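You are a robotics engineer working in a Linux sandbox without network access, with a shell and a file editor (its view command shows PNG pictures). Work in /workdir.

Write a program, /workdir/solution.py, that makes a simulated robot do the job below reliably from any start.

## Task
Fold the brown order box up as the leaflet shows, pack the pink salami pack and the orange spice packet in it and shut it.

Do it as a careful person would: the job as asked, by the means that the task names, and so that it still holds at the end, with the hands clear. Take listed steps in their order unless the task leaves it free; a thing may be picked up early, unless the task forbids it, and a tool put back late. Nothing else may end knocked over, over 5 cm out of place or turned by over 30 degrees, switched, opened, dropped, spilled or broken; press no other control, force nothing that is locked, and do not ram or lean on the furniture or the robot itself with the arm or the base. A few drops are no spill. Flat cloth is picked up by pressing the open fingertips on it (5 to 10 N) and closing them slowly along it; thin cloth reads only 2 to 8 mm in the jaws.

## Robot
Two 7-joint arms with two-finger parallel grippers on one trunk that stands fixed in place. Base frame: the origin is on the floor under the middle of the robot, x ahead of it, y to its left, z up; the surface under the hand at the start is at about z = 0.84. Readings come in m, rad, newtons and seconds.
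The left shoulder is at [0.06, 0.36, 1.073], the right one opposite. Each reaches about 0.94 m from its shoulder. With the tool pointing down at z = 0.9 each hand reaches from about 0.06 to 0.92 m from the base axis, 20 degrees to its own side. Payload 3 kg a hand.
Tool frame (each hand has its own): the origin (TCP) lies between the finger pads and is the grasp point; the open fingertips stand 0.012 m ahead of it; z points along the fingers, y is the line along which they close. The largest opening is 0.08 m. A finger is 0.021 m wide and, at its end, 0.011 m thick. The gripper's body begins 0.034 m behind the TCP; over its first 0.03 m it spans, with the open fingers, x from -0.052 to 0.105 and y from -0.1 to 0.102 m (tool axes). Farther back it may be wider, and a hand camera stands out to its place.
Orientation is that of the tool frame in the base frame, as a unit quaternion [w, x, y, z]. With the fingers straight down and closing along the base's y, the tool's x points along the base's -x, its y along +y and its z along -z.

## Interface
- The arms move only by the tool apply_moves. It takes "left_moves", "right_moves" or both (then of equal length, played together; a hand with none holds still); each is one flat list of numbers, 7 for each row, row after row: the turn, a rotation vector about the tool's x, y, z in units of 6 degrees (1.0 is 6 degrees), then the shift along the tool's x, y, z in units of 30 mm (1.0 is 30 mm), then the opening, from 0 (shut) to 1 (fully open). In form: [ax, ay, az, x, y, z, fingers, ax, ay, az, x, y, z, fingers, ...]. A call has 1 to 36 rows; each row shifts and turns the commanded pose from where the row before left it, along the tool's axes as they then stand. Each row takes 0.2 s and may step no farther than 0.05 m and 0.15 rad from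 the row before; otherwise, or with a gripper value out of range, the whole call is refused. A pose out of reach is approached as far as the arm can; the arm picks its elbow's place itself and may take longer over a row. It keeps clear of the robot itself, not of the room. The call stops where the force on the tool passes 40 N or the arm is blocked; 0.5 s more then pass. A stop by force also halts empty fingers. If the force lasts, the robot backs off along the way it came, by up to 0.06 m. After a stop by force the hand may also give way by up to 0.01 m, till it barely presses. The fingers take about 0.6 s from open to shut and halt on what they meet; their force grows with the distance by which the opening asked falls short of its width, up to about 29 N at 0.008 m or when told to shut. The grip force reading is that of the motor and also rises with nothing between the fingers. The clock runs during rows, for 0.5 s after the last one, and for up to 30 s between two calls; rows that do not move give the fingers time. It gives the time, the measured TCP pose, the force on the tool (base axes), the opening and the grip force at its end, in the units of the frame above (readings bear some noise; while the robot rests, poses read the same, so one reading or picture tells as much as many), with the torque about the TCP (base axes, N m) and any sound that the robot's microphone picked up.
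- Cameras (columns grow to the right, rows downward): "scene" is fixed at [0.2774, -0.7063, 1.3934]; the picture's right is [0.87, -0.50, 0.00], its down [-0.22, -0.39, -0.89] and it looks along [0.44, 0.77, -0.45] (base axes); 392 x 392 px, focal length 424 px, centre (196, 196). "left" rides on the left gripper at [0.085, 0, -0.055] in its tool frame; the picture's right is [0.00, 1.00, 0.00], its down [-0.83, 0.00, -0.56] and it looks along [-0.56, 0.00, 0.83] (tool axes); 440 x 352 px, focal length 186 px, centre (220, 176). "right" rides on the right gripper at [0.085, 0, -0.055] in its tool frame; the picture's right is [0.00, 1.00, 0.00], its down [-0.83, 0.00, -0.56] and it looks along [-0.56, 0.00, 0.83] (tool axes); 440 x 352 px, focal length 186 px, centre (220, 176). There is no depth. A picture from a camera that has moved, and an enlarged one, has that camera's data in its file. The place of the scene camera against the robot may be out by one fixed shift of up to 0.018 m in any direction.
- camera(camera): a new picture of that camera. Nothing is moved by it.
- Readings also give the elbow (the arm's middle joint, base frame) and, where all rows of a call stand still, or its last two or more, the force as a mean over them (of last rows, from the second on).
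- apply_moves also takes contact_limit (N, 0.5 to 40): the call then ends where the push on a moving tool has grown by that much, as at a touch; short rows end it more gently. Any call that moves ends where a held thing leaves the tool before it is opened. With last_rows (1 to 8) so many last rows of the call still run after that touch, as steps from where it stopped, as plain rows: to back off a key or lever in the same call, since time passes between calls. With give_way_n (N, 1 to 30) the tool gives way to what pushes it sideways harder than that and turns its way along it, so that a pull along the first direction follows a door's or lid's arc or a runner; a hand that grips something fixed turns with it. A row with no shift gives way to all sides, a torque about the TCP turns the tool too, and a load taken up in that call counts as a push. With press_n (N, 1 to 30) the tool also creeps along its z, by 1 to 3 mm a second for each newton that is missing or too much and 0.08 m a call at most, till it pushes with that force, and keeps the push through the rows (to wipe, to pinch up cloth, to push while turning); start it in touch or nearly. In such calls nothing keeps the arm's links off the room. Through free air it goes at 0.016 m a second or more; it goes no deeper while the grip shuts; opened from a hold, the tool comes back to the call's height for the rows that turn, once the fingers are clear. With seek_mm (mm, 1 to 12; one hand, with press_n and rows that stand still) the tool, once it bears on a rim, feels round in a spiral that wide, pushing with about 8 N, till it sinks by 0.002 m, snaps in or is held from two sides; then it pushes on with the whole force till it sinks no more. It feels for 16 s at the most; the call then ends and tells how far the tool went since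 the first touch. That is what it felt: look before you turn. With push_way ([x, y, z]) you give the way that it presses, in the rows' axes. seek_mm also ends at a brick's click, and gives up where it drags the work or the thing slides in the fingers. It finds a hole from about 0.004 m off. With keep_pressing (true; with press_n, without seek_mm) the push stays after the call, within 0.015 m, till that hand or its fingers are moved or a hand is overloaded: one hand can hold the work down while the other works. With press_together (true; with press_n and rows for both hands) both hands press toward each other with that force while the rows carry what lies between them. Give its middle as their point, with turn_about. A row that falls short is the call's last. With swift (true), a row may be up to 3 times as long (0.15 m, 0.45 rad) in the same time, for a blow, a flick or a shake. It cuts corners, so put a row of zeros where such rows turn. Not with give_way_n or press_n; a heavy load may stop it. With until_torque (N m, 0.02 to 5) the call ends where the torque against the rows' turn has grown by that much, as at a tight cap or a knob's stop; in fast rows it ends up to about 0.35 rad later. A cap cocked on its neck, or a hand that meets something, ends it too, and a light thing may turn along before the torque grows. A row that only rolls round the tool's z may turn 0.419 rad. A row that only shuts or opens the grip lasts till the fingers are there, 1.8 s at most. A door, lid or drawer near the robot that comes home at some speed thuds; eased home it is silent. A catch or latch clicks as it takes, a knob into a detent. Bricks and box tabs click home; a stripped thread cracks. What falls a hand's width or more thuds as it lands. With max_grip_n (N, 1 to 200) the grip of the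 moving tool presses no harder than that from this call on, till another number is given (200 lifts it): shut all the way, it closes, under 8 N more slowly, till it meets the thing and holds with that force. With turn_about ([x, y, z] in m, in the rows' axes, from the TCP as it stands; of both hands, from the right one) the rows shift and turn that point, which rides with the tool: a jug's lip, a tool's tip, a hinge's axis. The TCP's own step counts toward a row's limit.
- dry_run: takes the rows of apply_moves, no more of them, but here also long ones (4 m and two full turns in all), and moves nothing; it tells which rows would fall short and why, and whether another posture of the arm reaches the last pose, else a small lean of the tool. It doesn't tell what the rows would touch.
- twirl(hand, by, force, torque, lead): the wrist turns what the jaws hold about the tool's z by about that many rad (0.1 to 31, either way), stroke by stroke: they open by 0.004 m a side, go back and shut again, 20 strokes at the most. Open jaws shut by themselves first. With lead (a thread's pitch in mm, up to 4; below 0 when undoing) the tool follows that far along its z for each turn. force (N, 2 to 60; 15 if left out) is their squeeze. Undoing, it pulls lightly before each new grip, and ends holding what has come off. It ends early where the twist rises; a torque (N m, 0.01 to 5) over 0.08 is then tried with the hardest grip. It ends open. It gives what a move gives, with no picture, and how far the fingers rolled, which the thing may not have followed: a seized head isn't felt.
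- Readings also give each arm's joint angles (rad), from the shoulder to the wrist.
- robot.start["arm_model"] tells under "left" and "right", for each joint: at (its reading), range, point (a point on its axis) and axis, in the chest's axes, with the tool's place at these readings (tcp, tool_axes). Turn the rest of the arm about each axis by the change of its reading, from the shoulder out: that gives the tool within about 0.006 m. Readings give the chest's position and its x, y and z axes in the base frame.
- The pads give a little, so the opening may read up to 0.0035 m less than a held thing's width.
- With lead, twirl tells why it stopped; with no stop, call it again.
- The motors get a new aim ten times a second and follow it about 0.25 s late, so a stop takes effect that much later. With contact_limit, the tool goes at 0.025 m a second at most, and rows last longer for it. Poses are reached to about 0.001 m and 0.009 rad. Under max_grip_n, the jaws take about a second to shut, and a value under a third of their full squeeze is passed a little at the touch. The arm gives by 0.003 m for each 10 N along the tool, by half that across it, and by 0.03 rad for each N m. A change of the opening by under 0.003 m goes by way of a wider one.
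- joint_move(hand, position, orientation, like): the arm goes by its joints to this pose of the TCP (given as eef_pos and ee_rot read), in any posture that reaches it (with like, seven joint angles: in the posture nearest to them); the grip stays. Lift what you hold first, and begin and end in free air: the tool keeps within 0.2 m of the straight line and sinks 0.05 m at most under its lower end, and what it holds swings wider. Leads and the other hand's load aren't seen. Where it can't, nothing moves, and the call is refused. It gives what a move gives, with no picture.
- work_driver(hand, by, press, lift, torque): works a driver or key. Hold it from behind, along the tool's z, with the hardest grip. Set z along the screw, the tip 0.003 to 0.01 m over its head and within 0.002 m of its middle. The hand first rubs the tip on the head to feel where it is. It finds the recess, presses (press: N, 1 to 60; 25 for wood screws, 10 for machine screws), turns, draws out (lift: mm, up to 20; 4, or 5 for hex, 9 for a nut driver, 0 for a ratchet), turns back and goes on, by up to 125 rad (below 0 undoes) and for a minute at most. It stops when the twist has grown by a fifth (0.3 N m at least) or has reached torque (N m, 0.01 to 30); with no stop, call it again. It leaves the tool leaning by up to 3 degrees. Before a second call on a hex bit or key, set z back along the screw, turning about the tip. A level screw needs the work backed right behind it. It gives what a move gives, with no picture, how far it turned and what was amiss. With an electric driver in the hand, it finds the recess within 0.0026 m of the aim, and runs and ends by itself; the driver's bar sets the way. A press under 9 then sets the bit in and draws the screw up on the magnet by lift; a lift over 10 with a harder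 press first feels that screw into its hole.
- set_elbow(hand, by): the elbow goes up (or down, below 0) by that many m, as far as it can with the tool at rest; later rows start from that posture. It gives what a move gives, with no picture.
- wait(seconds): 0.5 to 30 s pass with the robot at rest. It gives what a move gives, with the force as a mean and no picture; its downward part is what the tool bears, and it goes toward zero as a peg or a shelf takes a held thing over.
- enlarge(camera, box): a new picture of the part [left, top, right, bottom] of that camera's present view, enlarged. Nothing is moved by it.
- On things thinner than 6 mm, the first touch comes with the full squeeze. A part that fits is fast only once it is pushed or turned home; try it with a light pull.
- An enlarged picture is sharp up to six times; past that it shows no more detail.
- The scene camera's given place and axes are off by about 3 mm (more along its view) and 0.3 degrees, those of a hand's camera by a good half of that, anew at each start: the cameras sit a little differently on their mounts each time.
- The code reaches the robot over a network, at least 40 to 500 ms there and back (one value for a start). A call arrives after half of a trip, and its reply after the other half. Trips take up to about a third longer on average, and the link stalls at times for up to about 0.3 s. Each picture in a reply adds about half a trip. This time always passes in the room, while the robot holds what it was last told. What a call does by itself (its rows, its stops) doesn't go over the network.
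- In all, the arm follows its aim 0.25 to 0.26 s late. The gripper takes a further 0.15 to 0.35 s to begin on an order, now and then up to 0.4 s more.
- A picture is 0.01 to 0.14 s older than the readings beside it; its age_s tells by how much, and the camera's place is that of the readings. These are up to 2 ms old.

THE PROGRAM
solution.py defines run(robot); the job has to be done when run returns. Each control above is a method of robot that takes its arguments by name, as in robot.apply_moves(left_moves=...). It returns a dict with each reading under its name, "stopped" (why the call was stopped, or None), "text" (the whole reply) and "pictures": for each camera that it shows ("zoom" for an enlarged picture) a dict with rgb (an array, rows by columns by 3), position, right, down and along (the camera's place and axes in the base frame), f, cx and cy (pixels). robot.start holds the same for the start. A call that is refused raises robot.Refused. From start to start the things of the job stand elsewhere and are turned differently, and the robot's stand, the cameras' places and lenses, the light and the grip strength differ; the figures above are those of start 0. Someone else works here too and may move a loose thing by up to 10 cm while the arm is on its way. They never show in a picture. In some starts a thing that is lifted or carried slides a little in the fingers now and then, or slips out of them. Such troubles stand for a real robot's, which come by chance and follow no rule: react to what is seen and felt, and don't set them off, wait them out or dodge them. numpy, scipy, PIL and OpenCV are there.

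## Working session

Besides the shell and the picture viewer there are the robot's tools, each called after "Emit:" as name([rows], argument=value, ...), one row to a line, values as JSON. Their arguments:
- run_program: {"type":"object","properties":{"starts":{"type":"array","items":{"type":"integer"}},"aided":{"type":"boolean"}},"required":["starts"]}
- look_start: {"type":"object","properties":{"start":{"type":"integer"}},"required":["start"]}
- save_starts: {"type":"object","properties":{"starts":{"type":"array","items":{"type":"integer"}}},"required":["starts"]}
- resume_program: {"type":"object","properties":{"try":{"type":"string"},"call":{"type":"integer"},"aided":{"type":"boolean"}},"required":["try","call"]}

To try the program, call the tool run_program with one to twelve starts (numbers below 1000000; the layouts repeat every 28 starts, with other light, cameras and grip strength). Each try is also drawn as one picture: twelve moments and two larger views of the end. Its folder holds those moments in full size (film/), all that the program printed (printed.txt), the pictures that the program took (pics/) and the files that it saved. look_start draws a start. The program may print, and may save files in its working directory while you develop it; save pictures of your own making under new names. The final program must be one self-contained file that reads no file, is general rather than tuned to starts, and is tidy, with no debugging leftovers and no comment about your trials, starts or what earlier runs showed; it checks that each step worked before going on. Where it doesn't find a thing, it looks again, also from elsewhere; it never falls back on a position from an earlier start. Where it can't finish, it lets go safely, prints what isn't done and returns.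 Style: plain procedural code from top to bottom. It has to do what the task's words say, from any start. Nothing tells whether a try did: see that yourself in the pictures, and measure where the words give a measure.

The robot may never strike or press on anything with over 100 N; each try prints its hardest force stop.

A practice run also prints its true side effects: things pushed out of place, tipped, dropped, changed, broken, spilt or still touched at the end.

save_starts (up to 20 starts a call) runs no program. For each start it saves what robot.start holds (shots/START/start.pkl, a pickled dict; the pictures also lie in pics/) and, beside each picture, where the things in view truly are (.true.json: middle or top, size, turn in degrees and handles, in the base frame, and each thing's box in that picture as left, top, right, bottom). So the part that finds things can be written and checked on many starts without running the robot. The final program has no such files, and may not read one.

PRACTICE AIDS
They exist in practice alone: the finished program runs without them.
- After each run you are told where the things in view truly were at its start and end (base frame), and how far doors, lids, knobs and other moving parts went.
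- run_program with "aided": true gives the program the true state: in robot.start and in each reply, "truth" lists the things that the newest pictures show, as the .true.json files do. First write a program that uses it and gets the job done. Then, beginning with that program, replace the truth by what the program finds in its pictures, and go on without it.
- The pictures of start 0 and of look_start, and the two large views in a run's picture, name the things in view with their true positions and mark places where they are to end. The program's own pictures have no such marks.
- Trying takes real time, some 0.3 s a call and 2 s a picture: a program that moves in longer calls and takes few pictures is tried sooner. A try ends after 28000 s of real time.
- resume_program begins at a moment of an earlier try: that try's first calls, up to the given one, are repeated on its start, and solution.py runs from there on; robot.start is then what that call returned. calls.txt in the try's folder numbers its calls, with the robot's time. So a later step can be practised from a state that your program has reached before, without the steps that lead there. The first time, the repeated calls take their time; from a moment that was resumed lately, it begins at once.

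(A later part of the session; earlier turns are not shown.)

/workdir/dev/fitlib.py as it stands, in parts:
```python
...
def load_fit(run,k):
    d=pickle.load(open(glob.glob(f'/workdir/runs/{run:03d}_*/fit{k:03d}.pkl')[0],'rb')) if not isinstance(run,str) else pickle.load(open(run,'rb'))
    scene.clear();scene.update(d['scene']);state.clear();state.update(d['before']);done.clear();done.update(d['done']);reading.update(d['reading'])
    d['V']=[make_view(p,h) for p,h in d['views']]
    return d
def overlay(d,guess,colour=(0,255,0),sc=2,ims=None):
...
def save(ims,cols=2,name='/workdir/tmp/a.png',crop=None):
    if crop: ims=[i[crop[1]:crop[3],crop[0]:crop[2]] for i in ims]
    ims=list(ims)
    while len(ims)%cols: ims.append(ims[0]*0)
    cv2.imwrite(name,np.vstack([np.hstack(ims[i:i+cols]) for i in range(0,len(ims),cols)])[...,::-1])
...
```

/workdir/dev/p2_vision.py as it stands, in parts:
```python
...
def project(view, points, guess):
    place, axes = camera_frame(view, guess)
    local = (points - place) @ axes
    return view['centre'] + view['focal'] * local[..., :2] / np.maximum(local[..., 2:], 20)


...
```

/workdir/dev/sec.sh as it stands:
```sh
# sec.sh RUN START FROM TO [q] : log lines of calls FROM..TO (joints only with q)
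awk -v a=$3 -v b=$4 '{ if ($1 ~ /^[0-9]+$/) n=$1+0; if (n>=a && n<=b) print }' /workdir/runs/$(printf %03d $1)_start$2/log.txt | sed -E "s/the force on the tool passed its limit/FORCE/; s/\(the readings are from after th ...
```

View /workdir/runs/065_start7/film.png

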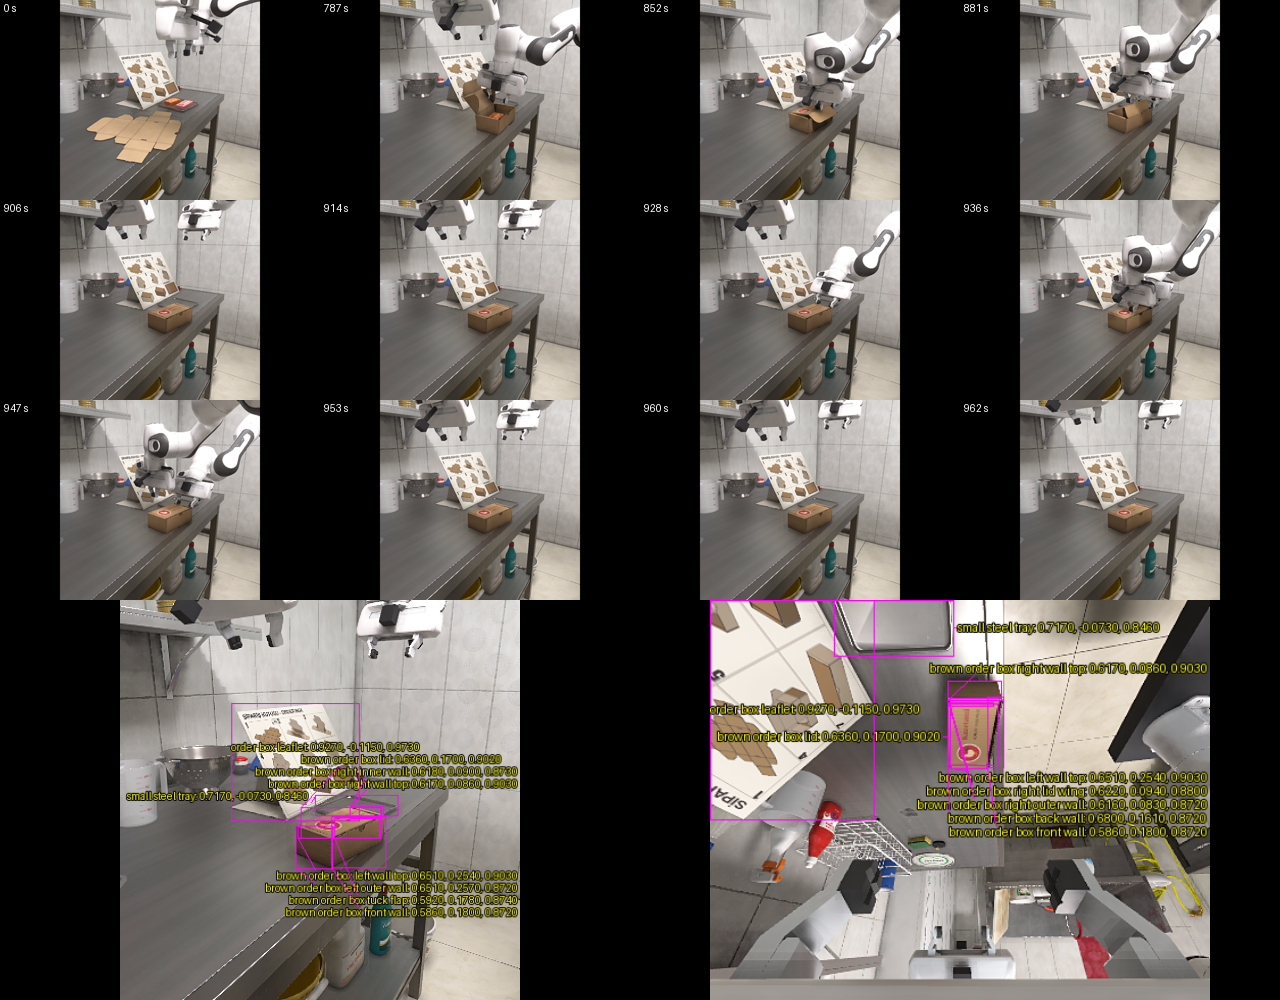

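```bash
cd /workdir/dev; for s in 0 8 21 22; do n=$(grep "== shut_lid" ../runs/065_start$s/log.txt | awk '{print $4}'); echo "#### $s"; sh sec.sh 65 $s $n 2000 | grep -E "bring_lid_over:135[45]|guide_tuck_in:13(68|70|72)|press_lid_down:138[12]|square_back_wall:139[02]|FIT|PRINT" | sed -E 's/ \| (salami|spice).*//; s/ LW=[0-9]+ RW=[0-9]+//; s/ w[0-9.]+ / /' | cut -c1-140; done; cat fitlib.py
```

```text
#### 0
 FIT30 lr 579,184,-88.1 FW=87 BW=82 L=-38 TF=48 m0.20 || err 2.1,-0.4,-0.1 RW+3
 FIT31 l 580,184,-88.1 FW=87 BW=83 L=-39 TF=48 m0.15 || err 2.6,-0.1,-0.1 RW+3
 761 bring_lid_over:1354 L -11,42,155.7 F1,-1,6 | FW=87 BW=90 L=3 TF=78 | box -1,-2,0
PRINT shut_lid: the left hand was stopped: stopped in row 22 (left hand): FORCE at 46 N 
 FIT32 lr 581,185,-88.0 FW=85 BW=94 L=-15 TF=57 m0.23 || err 3.5,-0.6,-0.0 BW+4 L-5
 FIT33 lr 579,185,-88.0 FW=87 BW=90 L=-10 TF=55 m0.25 || err 1.9,-0.3,0.0 
 FIT34 l 579,185,-88.5 FW=87 BW=91 L=-11 TF=55 m0.20 || err 1.7,-0.6,-0.5 
 803 bring_lid_over:1354 L -11,-13,75.4 F-0,2,2 | FW=87 BW=91 L=80 TF=58 | box -1,-2,0
 805 bring_lid_over:1355 L -11,24,128.1 F-1,-0,0 | FW=87 BW=91 L=35 TF=58 | box -1,-1,0
 FIT35 l 581,185,-87.7 FW=87 BW=93 L=33 TF=58 m0.21 || err 3.0,-0.6,0.3 
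 815 guide_tuck_in:1368 L -9,13,94.6 F1,-2,2 | FW=87 BW=82 L=53 TF=113 | box -1,-3,-0
 817 guide_tuck_in:1370 L -9,4,70.4 F-1,-2,2 | FW=87 BW=82 L=70 TF=107 | box -1,-3,-0
 821 guide_tuck_in:1372 L -9,-6,135.3 F0,0,0 | FW=87 BW=82 L=40 TF=67 | box -1,-3,-0
 FIT36 l 581,185,-87.7 FW=86 BW=85 L=33 TF=70 m0.20 || err 3.1,-1.0,0.3 BW+3 TF+8
PRINT shut_lid: the tuck did not go in behind the front wall
 FIT37 lr 580,186,-87.9 FW=87 BW=84 L=32 TF=63 m0.21 || err 2.4,-0.2,0.1 
 FIT38 lr 580,186,-88.0 FW=87 BW=84 L=33 TF=63 m0.21 || err 2.1,-0.1,0.0 
 FIT39 l 582,185,-87.8 FW=86 BW=86 L=31 TF=65 m0.20 || err 3.5,-0.8,0.2 BW+3 L-3 TF+3
 867 bring_lid_over:1354 L -11,-14,75.9 F-2,2,5 | FW=87 BW=82 L=91 TF=36 | box -8,25,-16
 869 bring_lid_over:1355 L -10,26,128.1 F1,-0,1 | FW=87 BW=82 L=53 TF=50 | box -8,26,-16
 FIT40 l 609,193,-104.2 FW=86 BW=84 L=44 TF=58 m0.23 || err 1.8,-1.4,-0.2 TF+8
 879 guide_tuck_in:1368 L -12,13,93.8 F-3,-2,2 | FW=87 BW=82 L=54 TF=112 | box -1,-1,-1
 881 guide_tuck_in:1370 L -12,4,70.7 F0,-2,0 | FW=87 BW=82 L=70 TF=104 | box -1,-1,-1
 885 guide_tuck_in:1372 L -10,-5,134.3 F0,0,-0 | FW=87 BW=82 L=69 TF=94 | box -2,-1,-1
 FIT41 l 610,193,-104.5 FW=89 BW=83 L=68 TF=93 m0.30 || err 1.4,-2.2,0.5 
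 893 press_lid_down:1381 L -11,-6,63.1 F-0,-1,2 | FW=82 BW=82 L=98 TF=80 | box -2,-2,-0
 895 press_lid_down:1382 L -12,-6,122.3 F1,-1,1 | FW=82 BW=82 L=81 TF=88 | box -2,-2,-0
 899 square_back_wall:1390 L -12,62,52.9 F-1,3,1 | FW=82 BW=86 L=76 TF=94 | box -1,-3,1
 903 square_back_wall:1392 L -11,82,110.1 F0,-1,-0 | FW=82 BW=86 L=76 TF=94 | box -1,-3,1
 FIT42 lr 607,195,-103.7 FW=84 BW=86 L=76 TF=82 m0.41 || err 0.6,-0.2,0.3 TF-12
PRINT shut_lid: the lid does not stay shut
PRINT Not done: shut lid
#### 8
 FIT30 lr 580,215,-88.0 FW=87 BW=83 L=-39 TF=48 m0.31 || err 1.3,0.3,-0.0 
 FIT31 l 582,216,-88.4 FW=85 BW=84 L=-40 TF=49 m0.24 || err 3.2,0.6,-0.4 TF+3
 773 bring_lid_over:1354 L -11,48,155.8 F-2,-1,8 | FW=87 BW=91 L=-3 TF=80 | box 1,-3,0
PRINT shut_lid: the left hand was stopped: stopped in row 21 (left hand): FORCE at 46 N 
 FIT32 lr 581,216,-88.5 FW=86 BW=95 L=-20 TF=59 m0.35 || err 2.4,0.7,-0.5 BW+4 L-5 TF+3
 FIT33 lr 580,216,-88.4 FW=87 BW=93 L=-17 TF=57 m0.35 || err 1.5,0.4,-0.4 
 FIT34 l 581,215,-88.4 FW=86 BW=93 L=-17 TF=56 m0.29 || err 2.3,-0.3,-0.4 
 821 bring_lid_over:1354 L -11,34,150.6 F-1,-1,5 | FW=87 BW=82 L=24 TF=72 | box -0,-2,0
 823 bring_lid_over:1354 L -11,-15,77.0 F-0,-2,4 | FW=87 BW=84 L=88 TF=42 | box -3,13,-8
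 825 bring_lid_over:1355 L -11,21,128.7 F0,-0,1 | FW=87 BW=83 L=51 TF=47 | box -3,13,-8
 FIT35 l 597,218,-95.5 FW=87 BW=87 L=41 TF=51 m0.29 || err 2.4,-0.6,0.5 L-4 TF+4
 835 guide_tuck_in:1368 L -10,14,95.6 F-1,-1,1 | FW=87 L=57 TF=93 | box -4,13,-9
 837 guide_tuck_in:1370 L -10,6,75.4 F-2,-1,5 | FW=87 L=66 TF=89 | box -4,15,-10
 841 guide_tuck_in:1372 L -10,-4,135.8 F-0,-0,-0 | FW=87 L=44 TF=60 | box -4,15,-10
 FIT36 l 610,221,-104.5 FW=91 BW=84 L=49 TF=70 m0.33 || err -1.8,0.4,0.5 FW+4 L+5 TF+9
PRINT shut_lid: the tuck did not go in behind the front wall
 FIT37 lr 614,221,-103.0 FW=88 BW=86 L=44 TF=63 m0.46 || err -0.4,0.2,0.0 
 FIT38 lr 614,221,-103.3 FW=87 BW=87 L=43 TF=60 m0.43 || err 0.3,0.5,-0.3 
 FIT39 l 614,221,-103.0 FW=89 BW=87 L=44 TF=63 m0.31 || err -0.5,-0.9,0.0 
 885 guide_tuck_in:1368 L -11,14,94.6 F1,-2,2 | FW=87 BW=83 L=52 TF=111 | box -1,1,-0
 887 guide_tuck_in:1370 L -12,6,70.8 F1,-2,1 | FW=87 BW=83 L=68 TF=106 | box -1,1,-0
 891 guide_tuck_in:1372 L -10,-5,134.1 F-0,-1,-0 | FW=87 BW=83 L=68 TF=95 | box -1,1,-0
 FIT40 l 615,222,-103.0 FW=90 BW=83 L=69 TF=94 m0.38 || err 0.1,-0.7,-0.0 FW+3
 899 press_lid_down:1381 L -12,-4,63.4 F-1,1,4 | FW=86 BW=83 L=97 TF=81 | box -1,-0,0
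 901 press_lid_down:1382 L -13,-5,122.9 F0,-0,-0 | FW=86 BW=83 L=94 TF=83 | box -1,-0,0
 905 square_back_wall:1390 L -12,63,52.6 F-1,3,-1 | FW=86 BW=88 L=89 TF=89 | box -1,-1,0
 909 square_back_wall:1392 L -12,84,109.0 F0,-0,-1 | FW=86 BW=88 L=89 TF=89 | box -1,-1,0
 FIT41 lr 620,223,-102.5 FW=86 BW=93 L=77 TF=83 m0.56 || BW+5 L-12 TF-6
PRINT shut_lid: the lid does not stay shut
PRINT Not done: shut lid
#### 21
 FIT30 lr 581,221,-87.0 FW=87 BW=82 L=-36 TF=45 m0.35 || err 0.3,-0.5,0.0 
 FIT31 l 581,222,-87.2 FW=86 BW=82 L=-37 TF=47 m0.26 || err 0.8,-0.7,-0.2 
 779 bring_lid_over:1354 L -12,49,155.8 F-1,-1,9 | FW=87 BW=91 L=-2 TF=80 | box -1,-0,0
PRINT shut_lid: the left hand was stopped: stopped in row 20 (left hand): FORCE at 49 N 
 FIT32 lr 582,222,-86.8 FW=86 BW=94 L=-19 TF=57 m0.39 || err 1.9,-0.3,0.2 BW+3 L-4
 FIT33 lr 581,222,-86.7 FW=86 BW=92 L=-16 TF=56 m0.40 || err 1.3,-0.5,0.3 
 FIT34 l 581,222,-87.0 FW=87 BW=92 L=-16 TF=55 m0.31 || err 0.5,-0.6,0.0 
 827 bring_lid_over:1354 L -11,-15,76.8 F-1,-1,2 | FW=87 BW=82 L=90 TF=39 | box -5,15,-8
 829 bring_lid_over:1355 L -11,21,129.8 F-1,-3,2 | FW=87 BW=82 L=52 TF=48 | box -6,15,-8
 FIT35 l 599,227,-95.3 FW=86 BW=85 L=43 TF=50 m0.31 || err 2.5,-1.6,-0.3 BW+3
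 841 guide_tuck_in:1368 L -9,13,96.5 F-3,-2,1 | FW=87 BW=82 L=55 TF=110 | box -2,-2,-1
 843 guide_tuck_in:1370 L -9,4,73.7 F-1,-2,2 | FW=87 BW=82 L=71 TF=102 | box -2,-1,-2
 847 guide_tuck_in:1372 L -10,-6,136.2 F0,-0,-0 | FW=87 BW=82 L=71 TF=94 | box -2,-1,-2
 FIT36 l 600,229,-96.5 FW=88 BW=83 L=70 TF=91 m0.36 || err 1.1,-1.0,0.5 
 855 press_lid_down:1381 L -10,-4,63.5 F-1,1,1 | FW=85 BW=82 L=98 TF=80 | box -1,-1,-1
 857 press_lid_down:1382 L -10,-4,122.8 F0,-0,-0 | FW=85 BW=82 L=95 TF=83 | box -1,-1,-1
 861 square_back_wall:1390 L -11,62,53.2 F-0,3,1 | FW=85 BW=88 L=89 TF=89 | box -1,-1,0
 865 square_back_wall:1392 L -9,83,111.3 F-0,-0,0 | FW=85 BW=88 L=88 TF=89 | box -1,-1,0
 FIT37 lr 598,230,-96.7 FW=85 BW=88 L=85 TF=88 m0.53 || L-3
PRINT shut_lid: the lid does not stay shut
 FIT38 lr 598,229,-96.9 FW=85 BW=88 L=84 TF=88 m0.51 || L-4
 FIT39 lr 598,230,-96.8 FW=86 BW=88 L=84 TF=88 m0.52 || L-5
 FIT40 l 601,230,-96.1 FW=83 BW=90 L=84 TF=88 m0.43 || BW+3 L-4
 916 press_lid_down:1381 L -11,-11,63.9 F2,-0,1 | FW=85 BW=88 L=92
 918 press_lid_down:1382 L -11,-12,121.9 F-0,0,0 | FW=85 BW=88 L=92
 922 square_back_wall:1390 L -11,61,52.5 F1,-1,0 | FW=85 BW=88 L=92
 926 square_back_wall:1392 L -11,84,111.1 F-1,1,-1 | FW=85 BW=88 L=92
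 FIT41 lr 598,230,-96.8 FW=85 BW=88 L=84 TF=88 m0.53 || L-8
PRINT shut_lid: the lid does not stay shut
PRINT Not done: shut lid
#### 22
 FIT29 lr 571,219,-88.6 FW=87 BW=84 L=-39 TF=47 m0.29 || err -0.1,0.6,-0.6 
 FIT30 l 572,218,-88.5 FW=86 BW=84 L=-39 TF=50 m0.24 || err 1.7,-0.6,-0.5 TF+4
 763 bring_lid_over:1354 L -10,43,155.6 F0,0,7 | FW=87 BW=91 L=2 TF=78 | box -1,-1,0
PRINT shut_lid: the left hand was stopped: stopped in row 22 (left hand): FORCE at 45 N 
 FIT31 lr 573,218,-88.3 FW=86 BW=95 L=-16 TF=58 m0.34 || err 1.4,-0.9,-0.3 BW+4 L-5
 FIT32 lr 572,218,-88.5 FW=87 BW=92 L=-11 TF=57 m0.35 || err 0.4,-0.8,-0.5 
 FIT33 l 572,218,-88.8 FW=86 BW=92 L=-12 TF=57 m0.30 || err 0.7,-1.6,-0.8 LW-3
 811 bring_lid_over:1354 L -10,45,155.5 F0,-1,8 | FW=87 BW=91 TF=81 | box -2,-0,1
PRINT shut_lid: the left hand was stopped: stopped in row 11 (left hand): FORCE at 42 N 
 FIT34 lr 572,219,-88.6 FW=87 BW=92 L=-11 TF=59 m0.35 || err 0.2,-0.8,-0.6 LW-3
 FIT35 lr 571,220,-88.6 FW=87 BW=92 L=-10 TF=58 m0.35 || err 0.0,-0.3,-0.6 LW-3
 FIT36 l 572,219,-88.8 FW=86 BW=92 L=-11 TF=59 m0.30 || err 0.9,-1.3,-0.8 LW-3
 859 bring_lid_over:1354 L -11,36,152.0 F-0,-1,7 | FW=87 BW=82 L=22 TF=73 | box -1,-1,1
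 861 bring_lid_over:1354 L -9,-15,77.2 F-2,-0,4 | FW=87 BW=83 L=89 TF=41 | box -5,16,-7
 863 bring_lid_over:1355 L -9,22,128.5 F1,-2,2 | FW=87 BW=82 L=52 TF=48 | box -6,20,-10
 FIT37 l 589,226,-102.3 FW=88 BW=84 L=38 TF=59 m0.31 || err -3.1,0.9,-3.3 L-7 TF+11 LW-3
 875 guide_tuck_in:1368 L -11,12,93.7 F-1,-1,0 | FW=87 BW=82 L=58 TF=94 | box -3,11,-1
 877 guide_tuck_in:1370 L -11,6,72.5 F1,-1,4 | FW=87 BW=82 L=65 TF=94 | box -3,11,-2
 881 guide_tuck_in:1372 L -11,-6,136.7 F-0,1,1 | FW=87 BW=85 L=45 TF=61 | box -4,8,0
 FIT38 l 597,227,-101.9 FW=89 BW=86 L=45 TF=64 m0.29 || err -0.7,-1.8,0.1 TF+3 LW-3
PRINT shut_lid: the tuck did not go in behind the front wall
PRINT Not done: shut lid
import sys,time,glob,pickle
exec(''.join(open(f).read()+'\n' for f in sorted(glob.glob('/workdir/dev/p[1-2]_*.py'))))
def short(name):
    if isinstance(name, str): return {'front wall': 'FW', 'back wall': 'BW', 'lid': 'L', 'tuck': 'TF'}.get(name, name)
    return 'LR'[name[1] > 0] + {'front ear': 'FE', 'back ear': 'BE', 'wing': 'W', 'outer wall': 'OW', 'wall top': 'WT', 'inner wall': 'IW'}[name[0]]
def load_fit(run,k):
    d=pickle.load(open(glob.glob(f'/workdir/runs/{run:03d}_*/fit{k:03d}.pkl')[0],'rb')) if not isinstance(run,str) else pickle.load(open(run,'rb'))
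    scene.clear();scene.update(d['scene']);state.clear();state.update(d['before']);done.clear();done.update(d['done']);reading.update(d['reading'])
    d['V']=[make_view(p,h) for p,h in d['views']]
    return d
def overlay(d,guess,colour=(0,255,0),sc=2,ims=None):
    out=[]
    for i,(v,(p,h)) in enumerate(zip(d['V'],d['views'])):
        im=cv2.resize(p['rgb'],None,fx=sc,fy=sc,interpolation=cv2.INTER_CUBIC) if ims is None else ims[i]
        if guess:
          for name,(axes,origin) in panel_frames(guess).items():
            o=PANELS[name][3]; c=project(v,np.c_[o,np.full(len(o),1.5)]@axes.T+origin,guess)
            cv2.polylines(im,[np.round(((c+.5)*sc-.5)*8).astype(np.int32)],True,colour,1,cv2.LINE_AA,3)
        out.append(im)
    return out
def save(ims,cols=2,name='/workdir/tmp/a.png',crop=None):
    if crop: ims=[i[crop[1]:crop[3],crop[0]:crop[2]] for i in ims]
    ims=list(ims)
    while len(ims)%cols: ims.append(ims[0]*0)
    cv2.imwrite(name,np.vstack([np.hstack(ims[i:i+cols]) for i in range(0,len(ims),cols)])[...,::-1])
def errs(d,lim=2.5):
    t=d['true'];e=''
    if 'x' in t: e=f"{state['x'] - t['x']:.1f},{state['y'] - t['y']:.1f},{(state['yaw'] - t['yaw'] + 180) % 360 - 180:.1f} "
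    return e+' '.join(f'{short(n)}{state[n] - t[n]:+.0f}' for n in CREASES if n in t and abs(state[n] - t[n]) > lim and n not in done)
```

```bash
cd /workdir/dev; cat > t6.py <<'E'
exec(open('fitlib.py').read())
ims=[]
for f in ('065_start7/fit037','065_start14/fit040','065_start8/fit041'):
    d=load_fit('/workdir/runs/'+f+'.pkl'); o=overlay(d,d['after'],sc=4); raw=overlay(d,None,sc=4)
    for i in (0,1):
        c=(project(d['V'][i],np.array([d['after']['x'],d['after']['y'],880]),d['after'])*4).astype(int)
        cut=lambda im: im[c[1]-130:c[1]+130,c[0]-110:c[0]+110]
        m=cv2.resize(d['V'][i]['card']*255,None,fx=4,fy=4,interpolation=0)
        ims+=[cut(raw[i]),cut(o[i]),cut(np.dstack([m]*3))]
save(ims,6)
E
python3 t6.py
```

```text
Traceback (most recent call last):
  File "/workdir/dev/t6.py", line 4, in <module>
    d=load_fit('/workdir/runs/'+f+'.pkl'); o=overlay(d,d['after'],sc=4); raw=overlay(d,None,sc=4)
TypeError: load_fit() missing 1 required positional argument: 'k'
```

View /workdir/tmp/a.png

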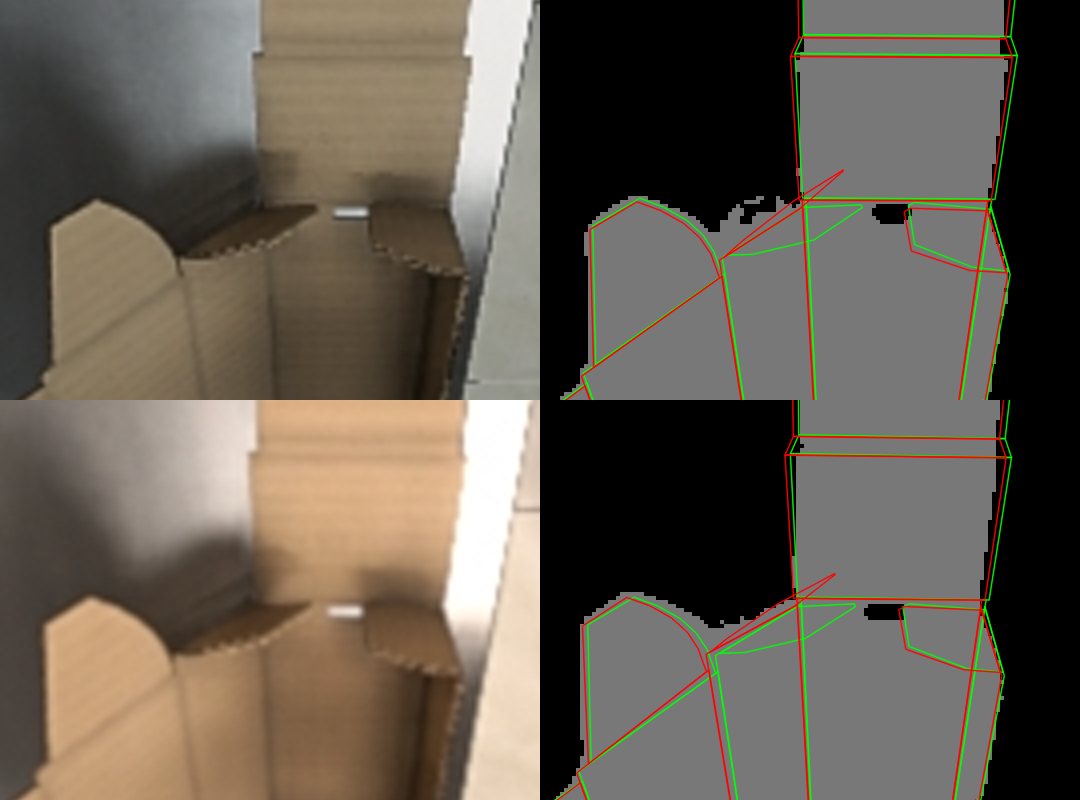

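```bash
cd /workdir/dev; sed -i "s/def load_fit(run,k):/def load_fit(run,k=0):/" fitlib.py; python3 t6.py
```

```text
(no output)
```

View /workdir/tmp/a.png

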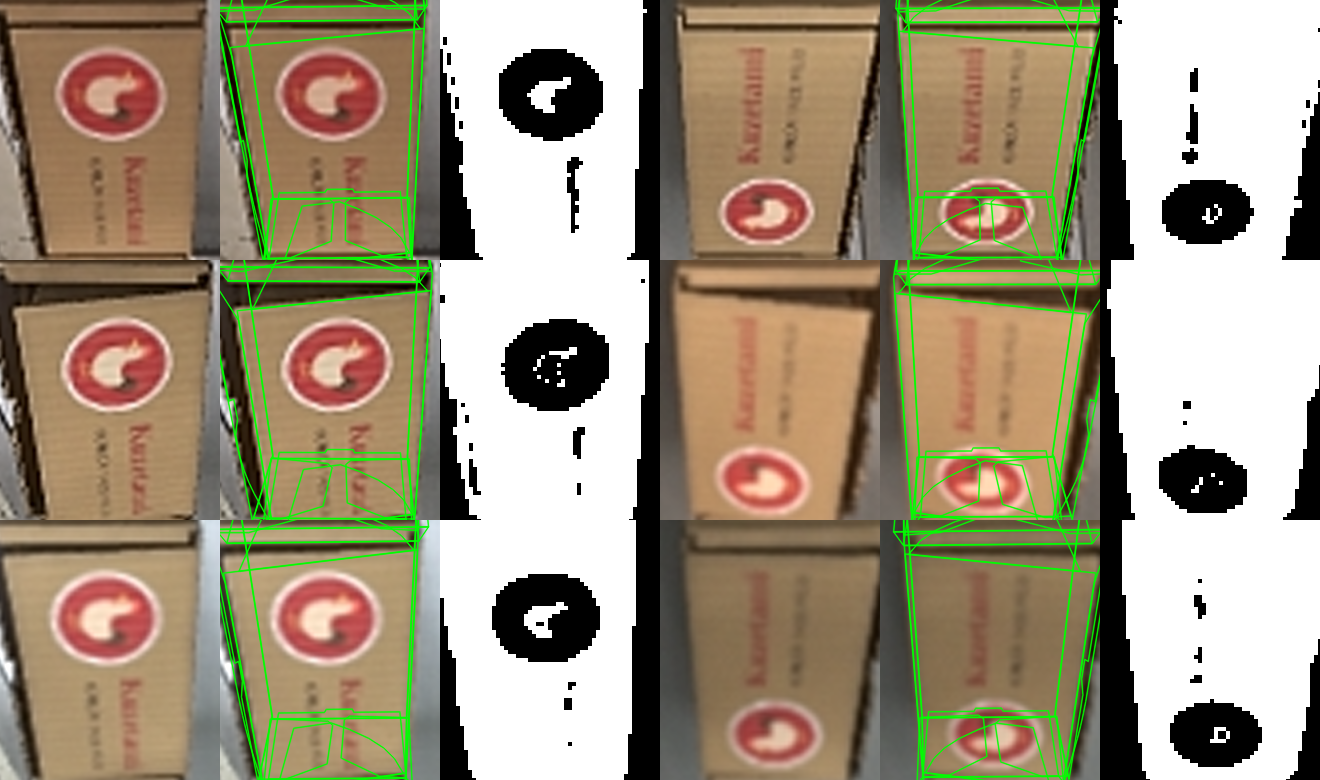

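```bash
cd /workdir; ls; ls dev; wc -l dev/p*.py; cat dev/p5_lid.py
```

```text
__pycache__
dev
pics
runs
shots
solution.py
start0
tmp
arm.py
build.py
chk.py
e.py
e2.py
e_back.py
e_ear.py
e_roll.py
fitlib.py
hook.py
kin.py
l.sh
last.sh
lay.py
lib0.py
mk.sh
mont.py
p1_model.py
p2_vision.py
p3_motion.py
p4_steps.py
p5_lid.py
rect.py
sec.sh
steps.py
sub.py
sum.sh
t.py
t5.py
t6.py
t_fit.py
t_pack.py
t_plan.py
t_vis.py
tl.sh
top.py
two.py
x_barrier.py
  196 dev/p1_model.py
  192 dev/p2_vision.py
  275 dev/p3_motion.py
  515 dev/p4_steps.py
  282 dev/p5_lid.py
 1460 total
# ---------------------------------------------------------------- the lid's flaps

def lid_point(elevation, u, radius, inward=0):
    """A point of the lid's plane for a lid that rises at `elevation` from straight back."""
    return lid_hinge(state['back wall']) + rot_x(elevation) @ [u, radius, inward]


def fold_wing(robot, side):
    """Raise the lid by its wing, pinch the wing and turn it in, then smooth it down onto the lid."""
    def under(u, v, z, opening=80):
        return put([side * u, v, z], tool(90 - 90 * side, 45), opening, (0, -side * opening / 2, 12))

    def pinched(elevation, angle, opening=0):
        axes = rot_x(elevation) @ rot_y(-side * angle)
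        point = lid_point(elevation, side * 77, 53) + axes @ [side * 37, 0, 0]
        return put(point, axes @ rot_x(-90) @ tool(90 - 90 * side, 52), opening, (0, 0, 0))

    def smoothing(elevation, angle, distance, opening=56):
        point = lid_point(elevation, side * 77, 48) + rot_x(elevation) @ rot_y(-side * angle) @ [side * distance, 0, -1.5]
        return put(point, rot_y(side * 22) @ tool(-90 + side * 12, 15), opening, (0, -side * opening / 2, 12))

    low = lid_point(lid_elevation(), 0, 67) - 30 * UP
    high = lid_hinge(state['back wall']) + [0, 18, 44]
    move(robot, side, under(170, low[1], low[2] + 90), under(150, low[1], low[2] + 10), step=40)
    move(robot, side, under(112, *low[1:]), step=15)
    move(robot, side, *[under(112 - 8 * t, low[1] + (high[1] - low[1]) * t, low[2] + (high[2] - low[2]) * sin(90 * t), 80 - 48 * t)
                        for t in np.linspace(0, 1, 9)[1:]])
    move(robot, side, pinched(72, 0, 24), step=10)
    pinch(robot, side, 'wing')
    move(robot, side, *[pinched(np.interp(t, (0, 0.4, 1), (72, 48, 55)), 90 * t) for t in np.linspace(0, 1, 17)[1:]], swing=8)
    grip(robot, side, 12)
    move(robot, side, smoothing(48, 90, 30, 24), smoothing(40, 105, 32), smoothing(28, 125, 36), step=6)
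    move(robot, side, smoothing(15, 145, 40), smoothing(7, 163, 41), step=6, slack=40)
    move(robot, side, smoothing(12, 150, 38), smoothing(25, 120, 35), smoothing(32, 85, 35), step=4)
    move(robot, side, smoothing(35, 75, 40), smoothing(35, 80, 80))
    move(robot, side, shifted(side, [side * 80, -30, 80]))


def fold_tuck(robot):
    """Raise the lid, pinch the tuck and fold it in while the lid goes back again."""
    axes = tool(180, 10)

    def behind(elevation, radius, opening=48, gap=0):
        return put(lid_point(elevation, -25, radius) + [0, gap + 1.5, 0], axes, opening, (0, opening / 2, 0))

    def pinched(elevation, angle, opening=0):
        point = lid_point(elevation, -25, 89.7) + rot_x(elevation + angle) @ [0, 44, 0]
        return put(point, rot_x(elevation + angle - 90) @ axes, opening, (0, 0, 0))

    now = lid_elevation()
    move(robot, LEFT, behind(60, 210), behind(now, 175), behind(now - 6, 144, gap=10), step=40)
    move(robot, LEFT, *[behind(e, np.interp(e, (now, 80), (138, 132)), np.interp(e, (55, 80), (48, 24)))
                        for e in np.linspace(now - 6, 78, 11)])
    move(robot, LEFT, pinched(78, 3, 24), step=10)
    pinch(robot, LEFT, 'tuck')
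    move(robot, LEFT, *[pinched(78 - 73 * t, 3 + 107 * t) for t in np.linspace(0, 1, 16)[1:]])
    move(robot, LEFT, *[pinched(5 + 25 * t, 110 - 50 * t) for t in np.linspace(0, 1, 11)[1:]])
    grip(robot, LEFT, 30)
    move(robot, LEFT, backed_off(aim[LEFT], 50))


def prepare_right_wing(robot):
    take_side_wall(robot, LEFT)
    look(robot, [RIGHT])
    if state['wing', RIGHT] < 85:
        fold_wing(robot, RIGHT)
    release(robot, LEFT, 24)
    look(robot, BOTH, {('wing', RIGHT): 97})
    require(state['wing', RIGHT] > 82, 'the right wing does not stay folded')


def prepare_left_wing(robot):
    take_side_wall(robot, RIGHT)
    look(robot, [LEFT])
    if state['wing', LEFT] < 85:
        fold_wing(robot, LEFT)
    look(robot, [LEFT], {('wing', LEFT): 97})
    require(state['wing', LEFT] > 82, 'the left wing does not stay folded')


def prepare_tuck(robot):
    take_side_wall(robot, RIGHT)
    if state['tuck'] < 35:
        fold_tuck(robot)
    release(robot, RIGHT, 24)
    look(robot, BOTH, {'tuck': 55})
    require(state['tuck'] > 35, 'the tuck does not stay folded')


# ---------------------------------------------------------------- packing

def grasp_pose(middle, direction, height, opening):
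    """The right hand across a packet, leaning a little away from the leaflet."""
    azimuth = (direction - 20) % 180 - 160
    axes = tool(azimuth) @ rot_x(-6 * sin(azimuth - scene['bearing']))
    return np.array([*middle, scene['height'] + height]), axes, opening


def pick_up(robot, name):
    length, width = PACKETS[name]
    found = search_packet(robot, name)
    for _ in range(4):
        move(robot, RIGHT, grasp_pose(*found, PACKET_TOP + 100, 80), step=40)
        closer = find_packet(take_view(robot, RIGHT), name, length, width) or search_packet(robot, name)
        moved, found = np.linalg.norm(closer[0] - found[0]), closer
        if moved < 10:
            break
    scene[name] = found[0]
    move(robot, RIGHT, grasp_pose(*found, PACKET_TOP + 30, width + 14), grasp_pose(*found, PACKET_TOP + 2, width + 14), step=12)
    grip(robot, RIGHT, 0, max_grip_n=25)
    require(abs(reading[RIGHT]['opening'] - width) < 7, f'the right hand did not get hold of the {name}')


def lies_in_box(robot, name, top):
    """Whether a packet is seen lying in the box, with its top that high."""
    view = take_view(robot, RIGHT, view_pose(box_origin(), state['yaw'], 30, 330))
    patches = blobs(cv2.morphologyEx(view[name], cv2.MORPH_CLOSE, np.ones((5, 5), np.uint8)), 200)
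    return any(np.all(np.abs(to_box(unproject(view, pixels, top))[:, :2]) < [88, 52]) for pixels in patches)


def pack(robot, name, floor):
    """Lay a packet lengthwise into the box, on what lies `floor` above the counter there."""
    width = PACKETS[name][1]
    if (name, 'lifted') in done and lies_in_box(robot, name, floor + 18):
        return
    pick_up(robot, name)
    done.add((name, 'lifted'))
    move(robot, RIGHT, backed_off(aim[RIGHT], 0, 85), step=15)
    look(robot, [LEFT])
    middle = (state['front wall'] - state['back wall']) / 2 + 4
    axes = rot_x(7) @ tool(0)
    move(robot, RIGHT, put([190, -15, 95], axes), put([0, middle - 8, 95], axes), step=20)
    require(reading[RIGHT]['opening'] > width - 7, f'the {name} slipped out of the hand')
    move(robot, RIGHT, put([0, middle, 46], axes), step=8)
    grip(robot, RIGHT, width + 6, max_grip_n=200)
    move(robot, RIGHT, backed_off(aim[RIGHT], 60), step=15)
    require(lies_in_box(robot, name, floor + 18), f'the {name} does not lie in the box')


def pack_salami(robot):
    pack(robot, 'salami pack', 3)


def pack_spice(robot):
    pack(robot, 'spice packet', 21)


# ---------------------------------------------------------------- shutting

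def hold_wall_top(robot):
    """Hold the box down with the right fingertips, clear of the lid's way."""
    def fingers(u, z):
        return put([u, -6, z], tool(0, 35), 56, (3, 0, 12))

    if reading[RIGHT]['force'][2] < 8:
        move(robot, RIGHT, fingers(150, 130), fingers(90, 80), step=40)
        move(robot, RIGHT, fingers(90, 66), step=10)
        bear_down(robot, RIGHT, 25)


def bring_lid_over(robot):
    """Push the lid over from behind, far enough that it stays half shut."""
    def finger(elevation, radius, gap=1.5):
        hinge = lid_hinge(np.interp(elevation, (60, 180), (state['back wall'], 90)))
        return put(hinge + rot_x(elevation) @ [-10, radius, -gap], tool(180, 10), NARROW, (0, -FLANK, 12))

    now = lid_elevation()
    behind = card_point('tuck', 0, 251)[1] + 25
    move(robot, LEFT, put([-30, behind + FLANK, 200], tool(180, 20)), step=40)
    move(robot, LEFT, put([-20, behind + FLANK, 130], tool(180, 15)), finger(now - 12, 104), step=20)
    stations = [(e, r) for e, r in ((45, 92), (60, 88), (90, 82), (105, 78), (125, 75), (146, 75), (160, 75), (171, 75)) if e > now]
    move(robot, LEFT, *[finger(*station) for station in stations], step=7)
    move(robot, LEFT, finger(155, 75), finger(135, 75), finger(120, 75), step=5)
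    move(robot, LEFT, shifted(LEFT, [-30, 10, 70]))


def guide_tuck_in(robot):
    """Bend the tuck under with the near finger, and lower it behind the front wall."""
    def finger(back_wall, elevation, angle, distance, gap=0):
        point = (lid_hinge(back_wall) + rot_x(elevation) @ [-10, 89.7, 0]
                 + rot_x(elevation + angle) @ [0, distance, -1.5 - gap])
        return put(point, rot_x(6) @ tool(180), 80, (0, -40, 12))

    wall, now, tuck = state['back wall'], lid_elevation(), state['tuck']
    move(robot, LEFT, backed_off(finger(wall, now, tuck, 38, 40), 30), finger(wall, now, tuck, 38, 8), step=30)
    move(robot, LEFT, finger(wall, (now + 136) / 2, 75, 37), finger(wall, 136, 92, 36), finger(85, 136, 100, 36),
         finger(81, 138, 108, 35), step=5)
    move(robot, LEFT, finger(81, 146, 106, 35), finger(81, 152, 104, 34), finger(82, 156, 102, 32), step=4)
    move(robot, LEFT, shifted(LEFT, [0, -10, 4]), step=3)
    move(robot, LEFT, shifted(LEFT, [0, 0, 60]))


def press_lid_down(robot):
    def finger(elevation, rise=0):
        return put(lid_point(elevation, -10, 72, -1.5) + rise * UP, tool(180), NARROW, (0, -FLANK, 12))

    now = min(lid_elevation(), 176)
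    move(robot, LEFT, finger(now, 60), finger(now, 6), step=30)
    move(robot, LEFT, *[finger(elevation) for elevation in np.linspace(now, 181, 9)], step=4)
    move(robot, LEFT, finger(181, 10), finger(181, 60), step=15)


def square_back_wall(robot):
    def finger(v, z):
        return put([-10, v, z], tool(180), NARROW, (0, -FLANK, 12))

    move(robot, LEFT, finger(72, 110), finger(72, 52), step=25)
    move(robot, LEFT, finger(48, 52), step=3)
    move(robot, LEFT, finger(56, 52), step=2)
    move(robot, LEFT, finger(70, 52), finger(70, 110))


def shut_lid(robot):
    look(robot, BOTH)
    hold_wall_top(robot)
    look(robot, [LEFT])
    if lid_elevation() < 120:
        bring_lid_over(robot)
        look(robot, [LEFT], {'back wall': 89, 'lid': 42, 'tuck': 55})
        require(lid_elevation() > 112, 'the lid does not stay half shut')
    if state['tuck'] < 80 and lid_elevation() < 150:
        guide_tuck_in(robot)
        look(robot, [LEFT], {'back wall': 86, 'lid': 68, 'tuck': 102})
        require(lid_elevation() > 146, 'the tuck did not go in behind the front wall')
    press_lid_down(robot)
    square_back_wall(robot)
    ease_off(robot, RIGHT)
    move(robot, RIGHT, shifted(RIGHT, [0, 0, 12]), shifted(RIGHT, [70, 0, 90]))
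    look(robot, BOTH, {'back wall': 88, 'lid': 92, 'tuck': 88})
    require(abs(lid_elevation() - 180) < 6, 'the lid does not stay shut')


# ---------------------------------------------------------------- the job

def let_go(robot):
    """Open both hands and take them clear, each to its own side, the higher one first."""
    for hand in sorted(BOTH, key=lambda hand: -reading[hand]['place'][2]):
        try:
            ease_off(robot, hand)
            grip(robot, hand, min(80, reading[hand]['opening'] + 16), max_grip_n=200)
            place, axes, opening = backed_off(aim[hand], 50)
            aside = max(0, 200 - hand * (state['y'] - place[1]))
            clear = place + [0, -hand * aside, max(0, scene['height'] + 220 - place[2])]
            move(robot, hand, (place, axes, opening), (clear, axes, opening), step=20, slack=150)
        except (Failed, robot.Refused) as trouble:
            print(f'while letting go: {trouble}')


def attempt(robot, step):
    """Do a step; where it fails, let go, look again and try anew."""
    for tries in range(3):
        try:
            if tries and step not in (survey, lay_blank_ready):
                look(robot, BOTH)
            step(robot)
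            return True
        except (Failed, robot.Refused) as trouble:
            print(f'{step.__name__}: {trouble}')
            let_go(robot)
    return False


STEPS = [survey, lay_blank_ready, calibrate, raise_back_wall, fold_front_wall, build_right_side, open_lid_wide,
         build_left_side, prepare_right_wing, prepare_left_wing, prepare_tuck, pack_salami, pack_spice, shut_lid]


def begin(robot):
    note(robot.start)
    scene.update(height=840., bearing=0.)
    state.update(dict.fromkeys(CREASES, 0), x=0., y=0., yaw=0., blur=0.)
    state.update({('mount', hand, k): 0. for hand in BOTH for k in range(6)})
    for hand in BOTH:
        aim[hand] = (reading[hand]['place'], reading[hand]['axes'], 80)


def run(robot):
    begin(robot)
    for number, step in enumerate(STEPS):
        if not attempt(robot, step):
            print('Not done:', ', '.join(left.__name__.replace('_', ' ') for left in STEPS[number:]))
            return
    print('The box is folded, packed and shut.')
```

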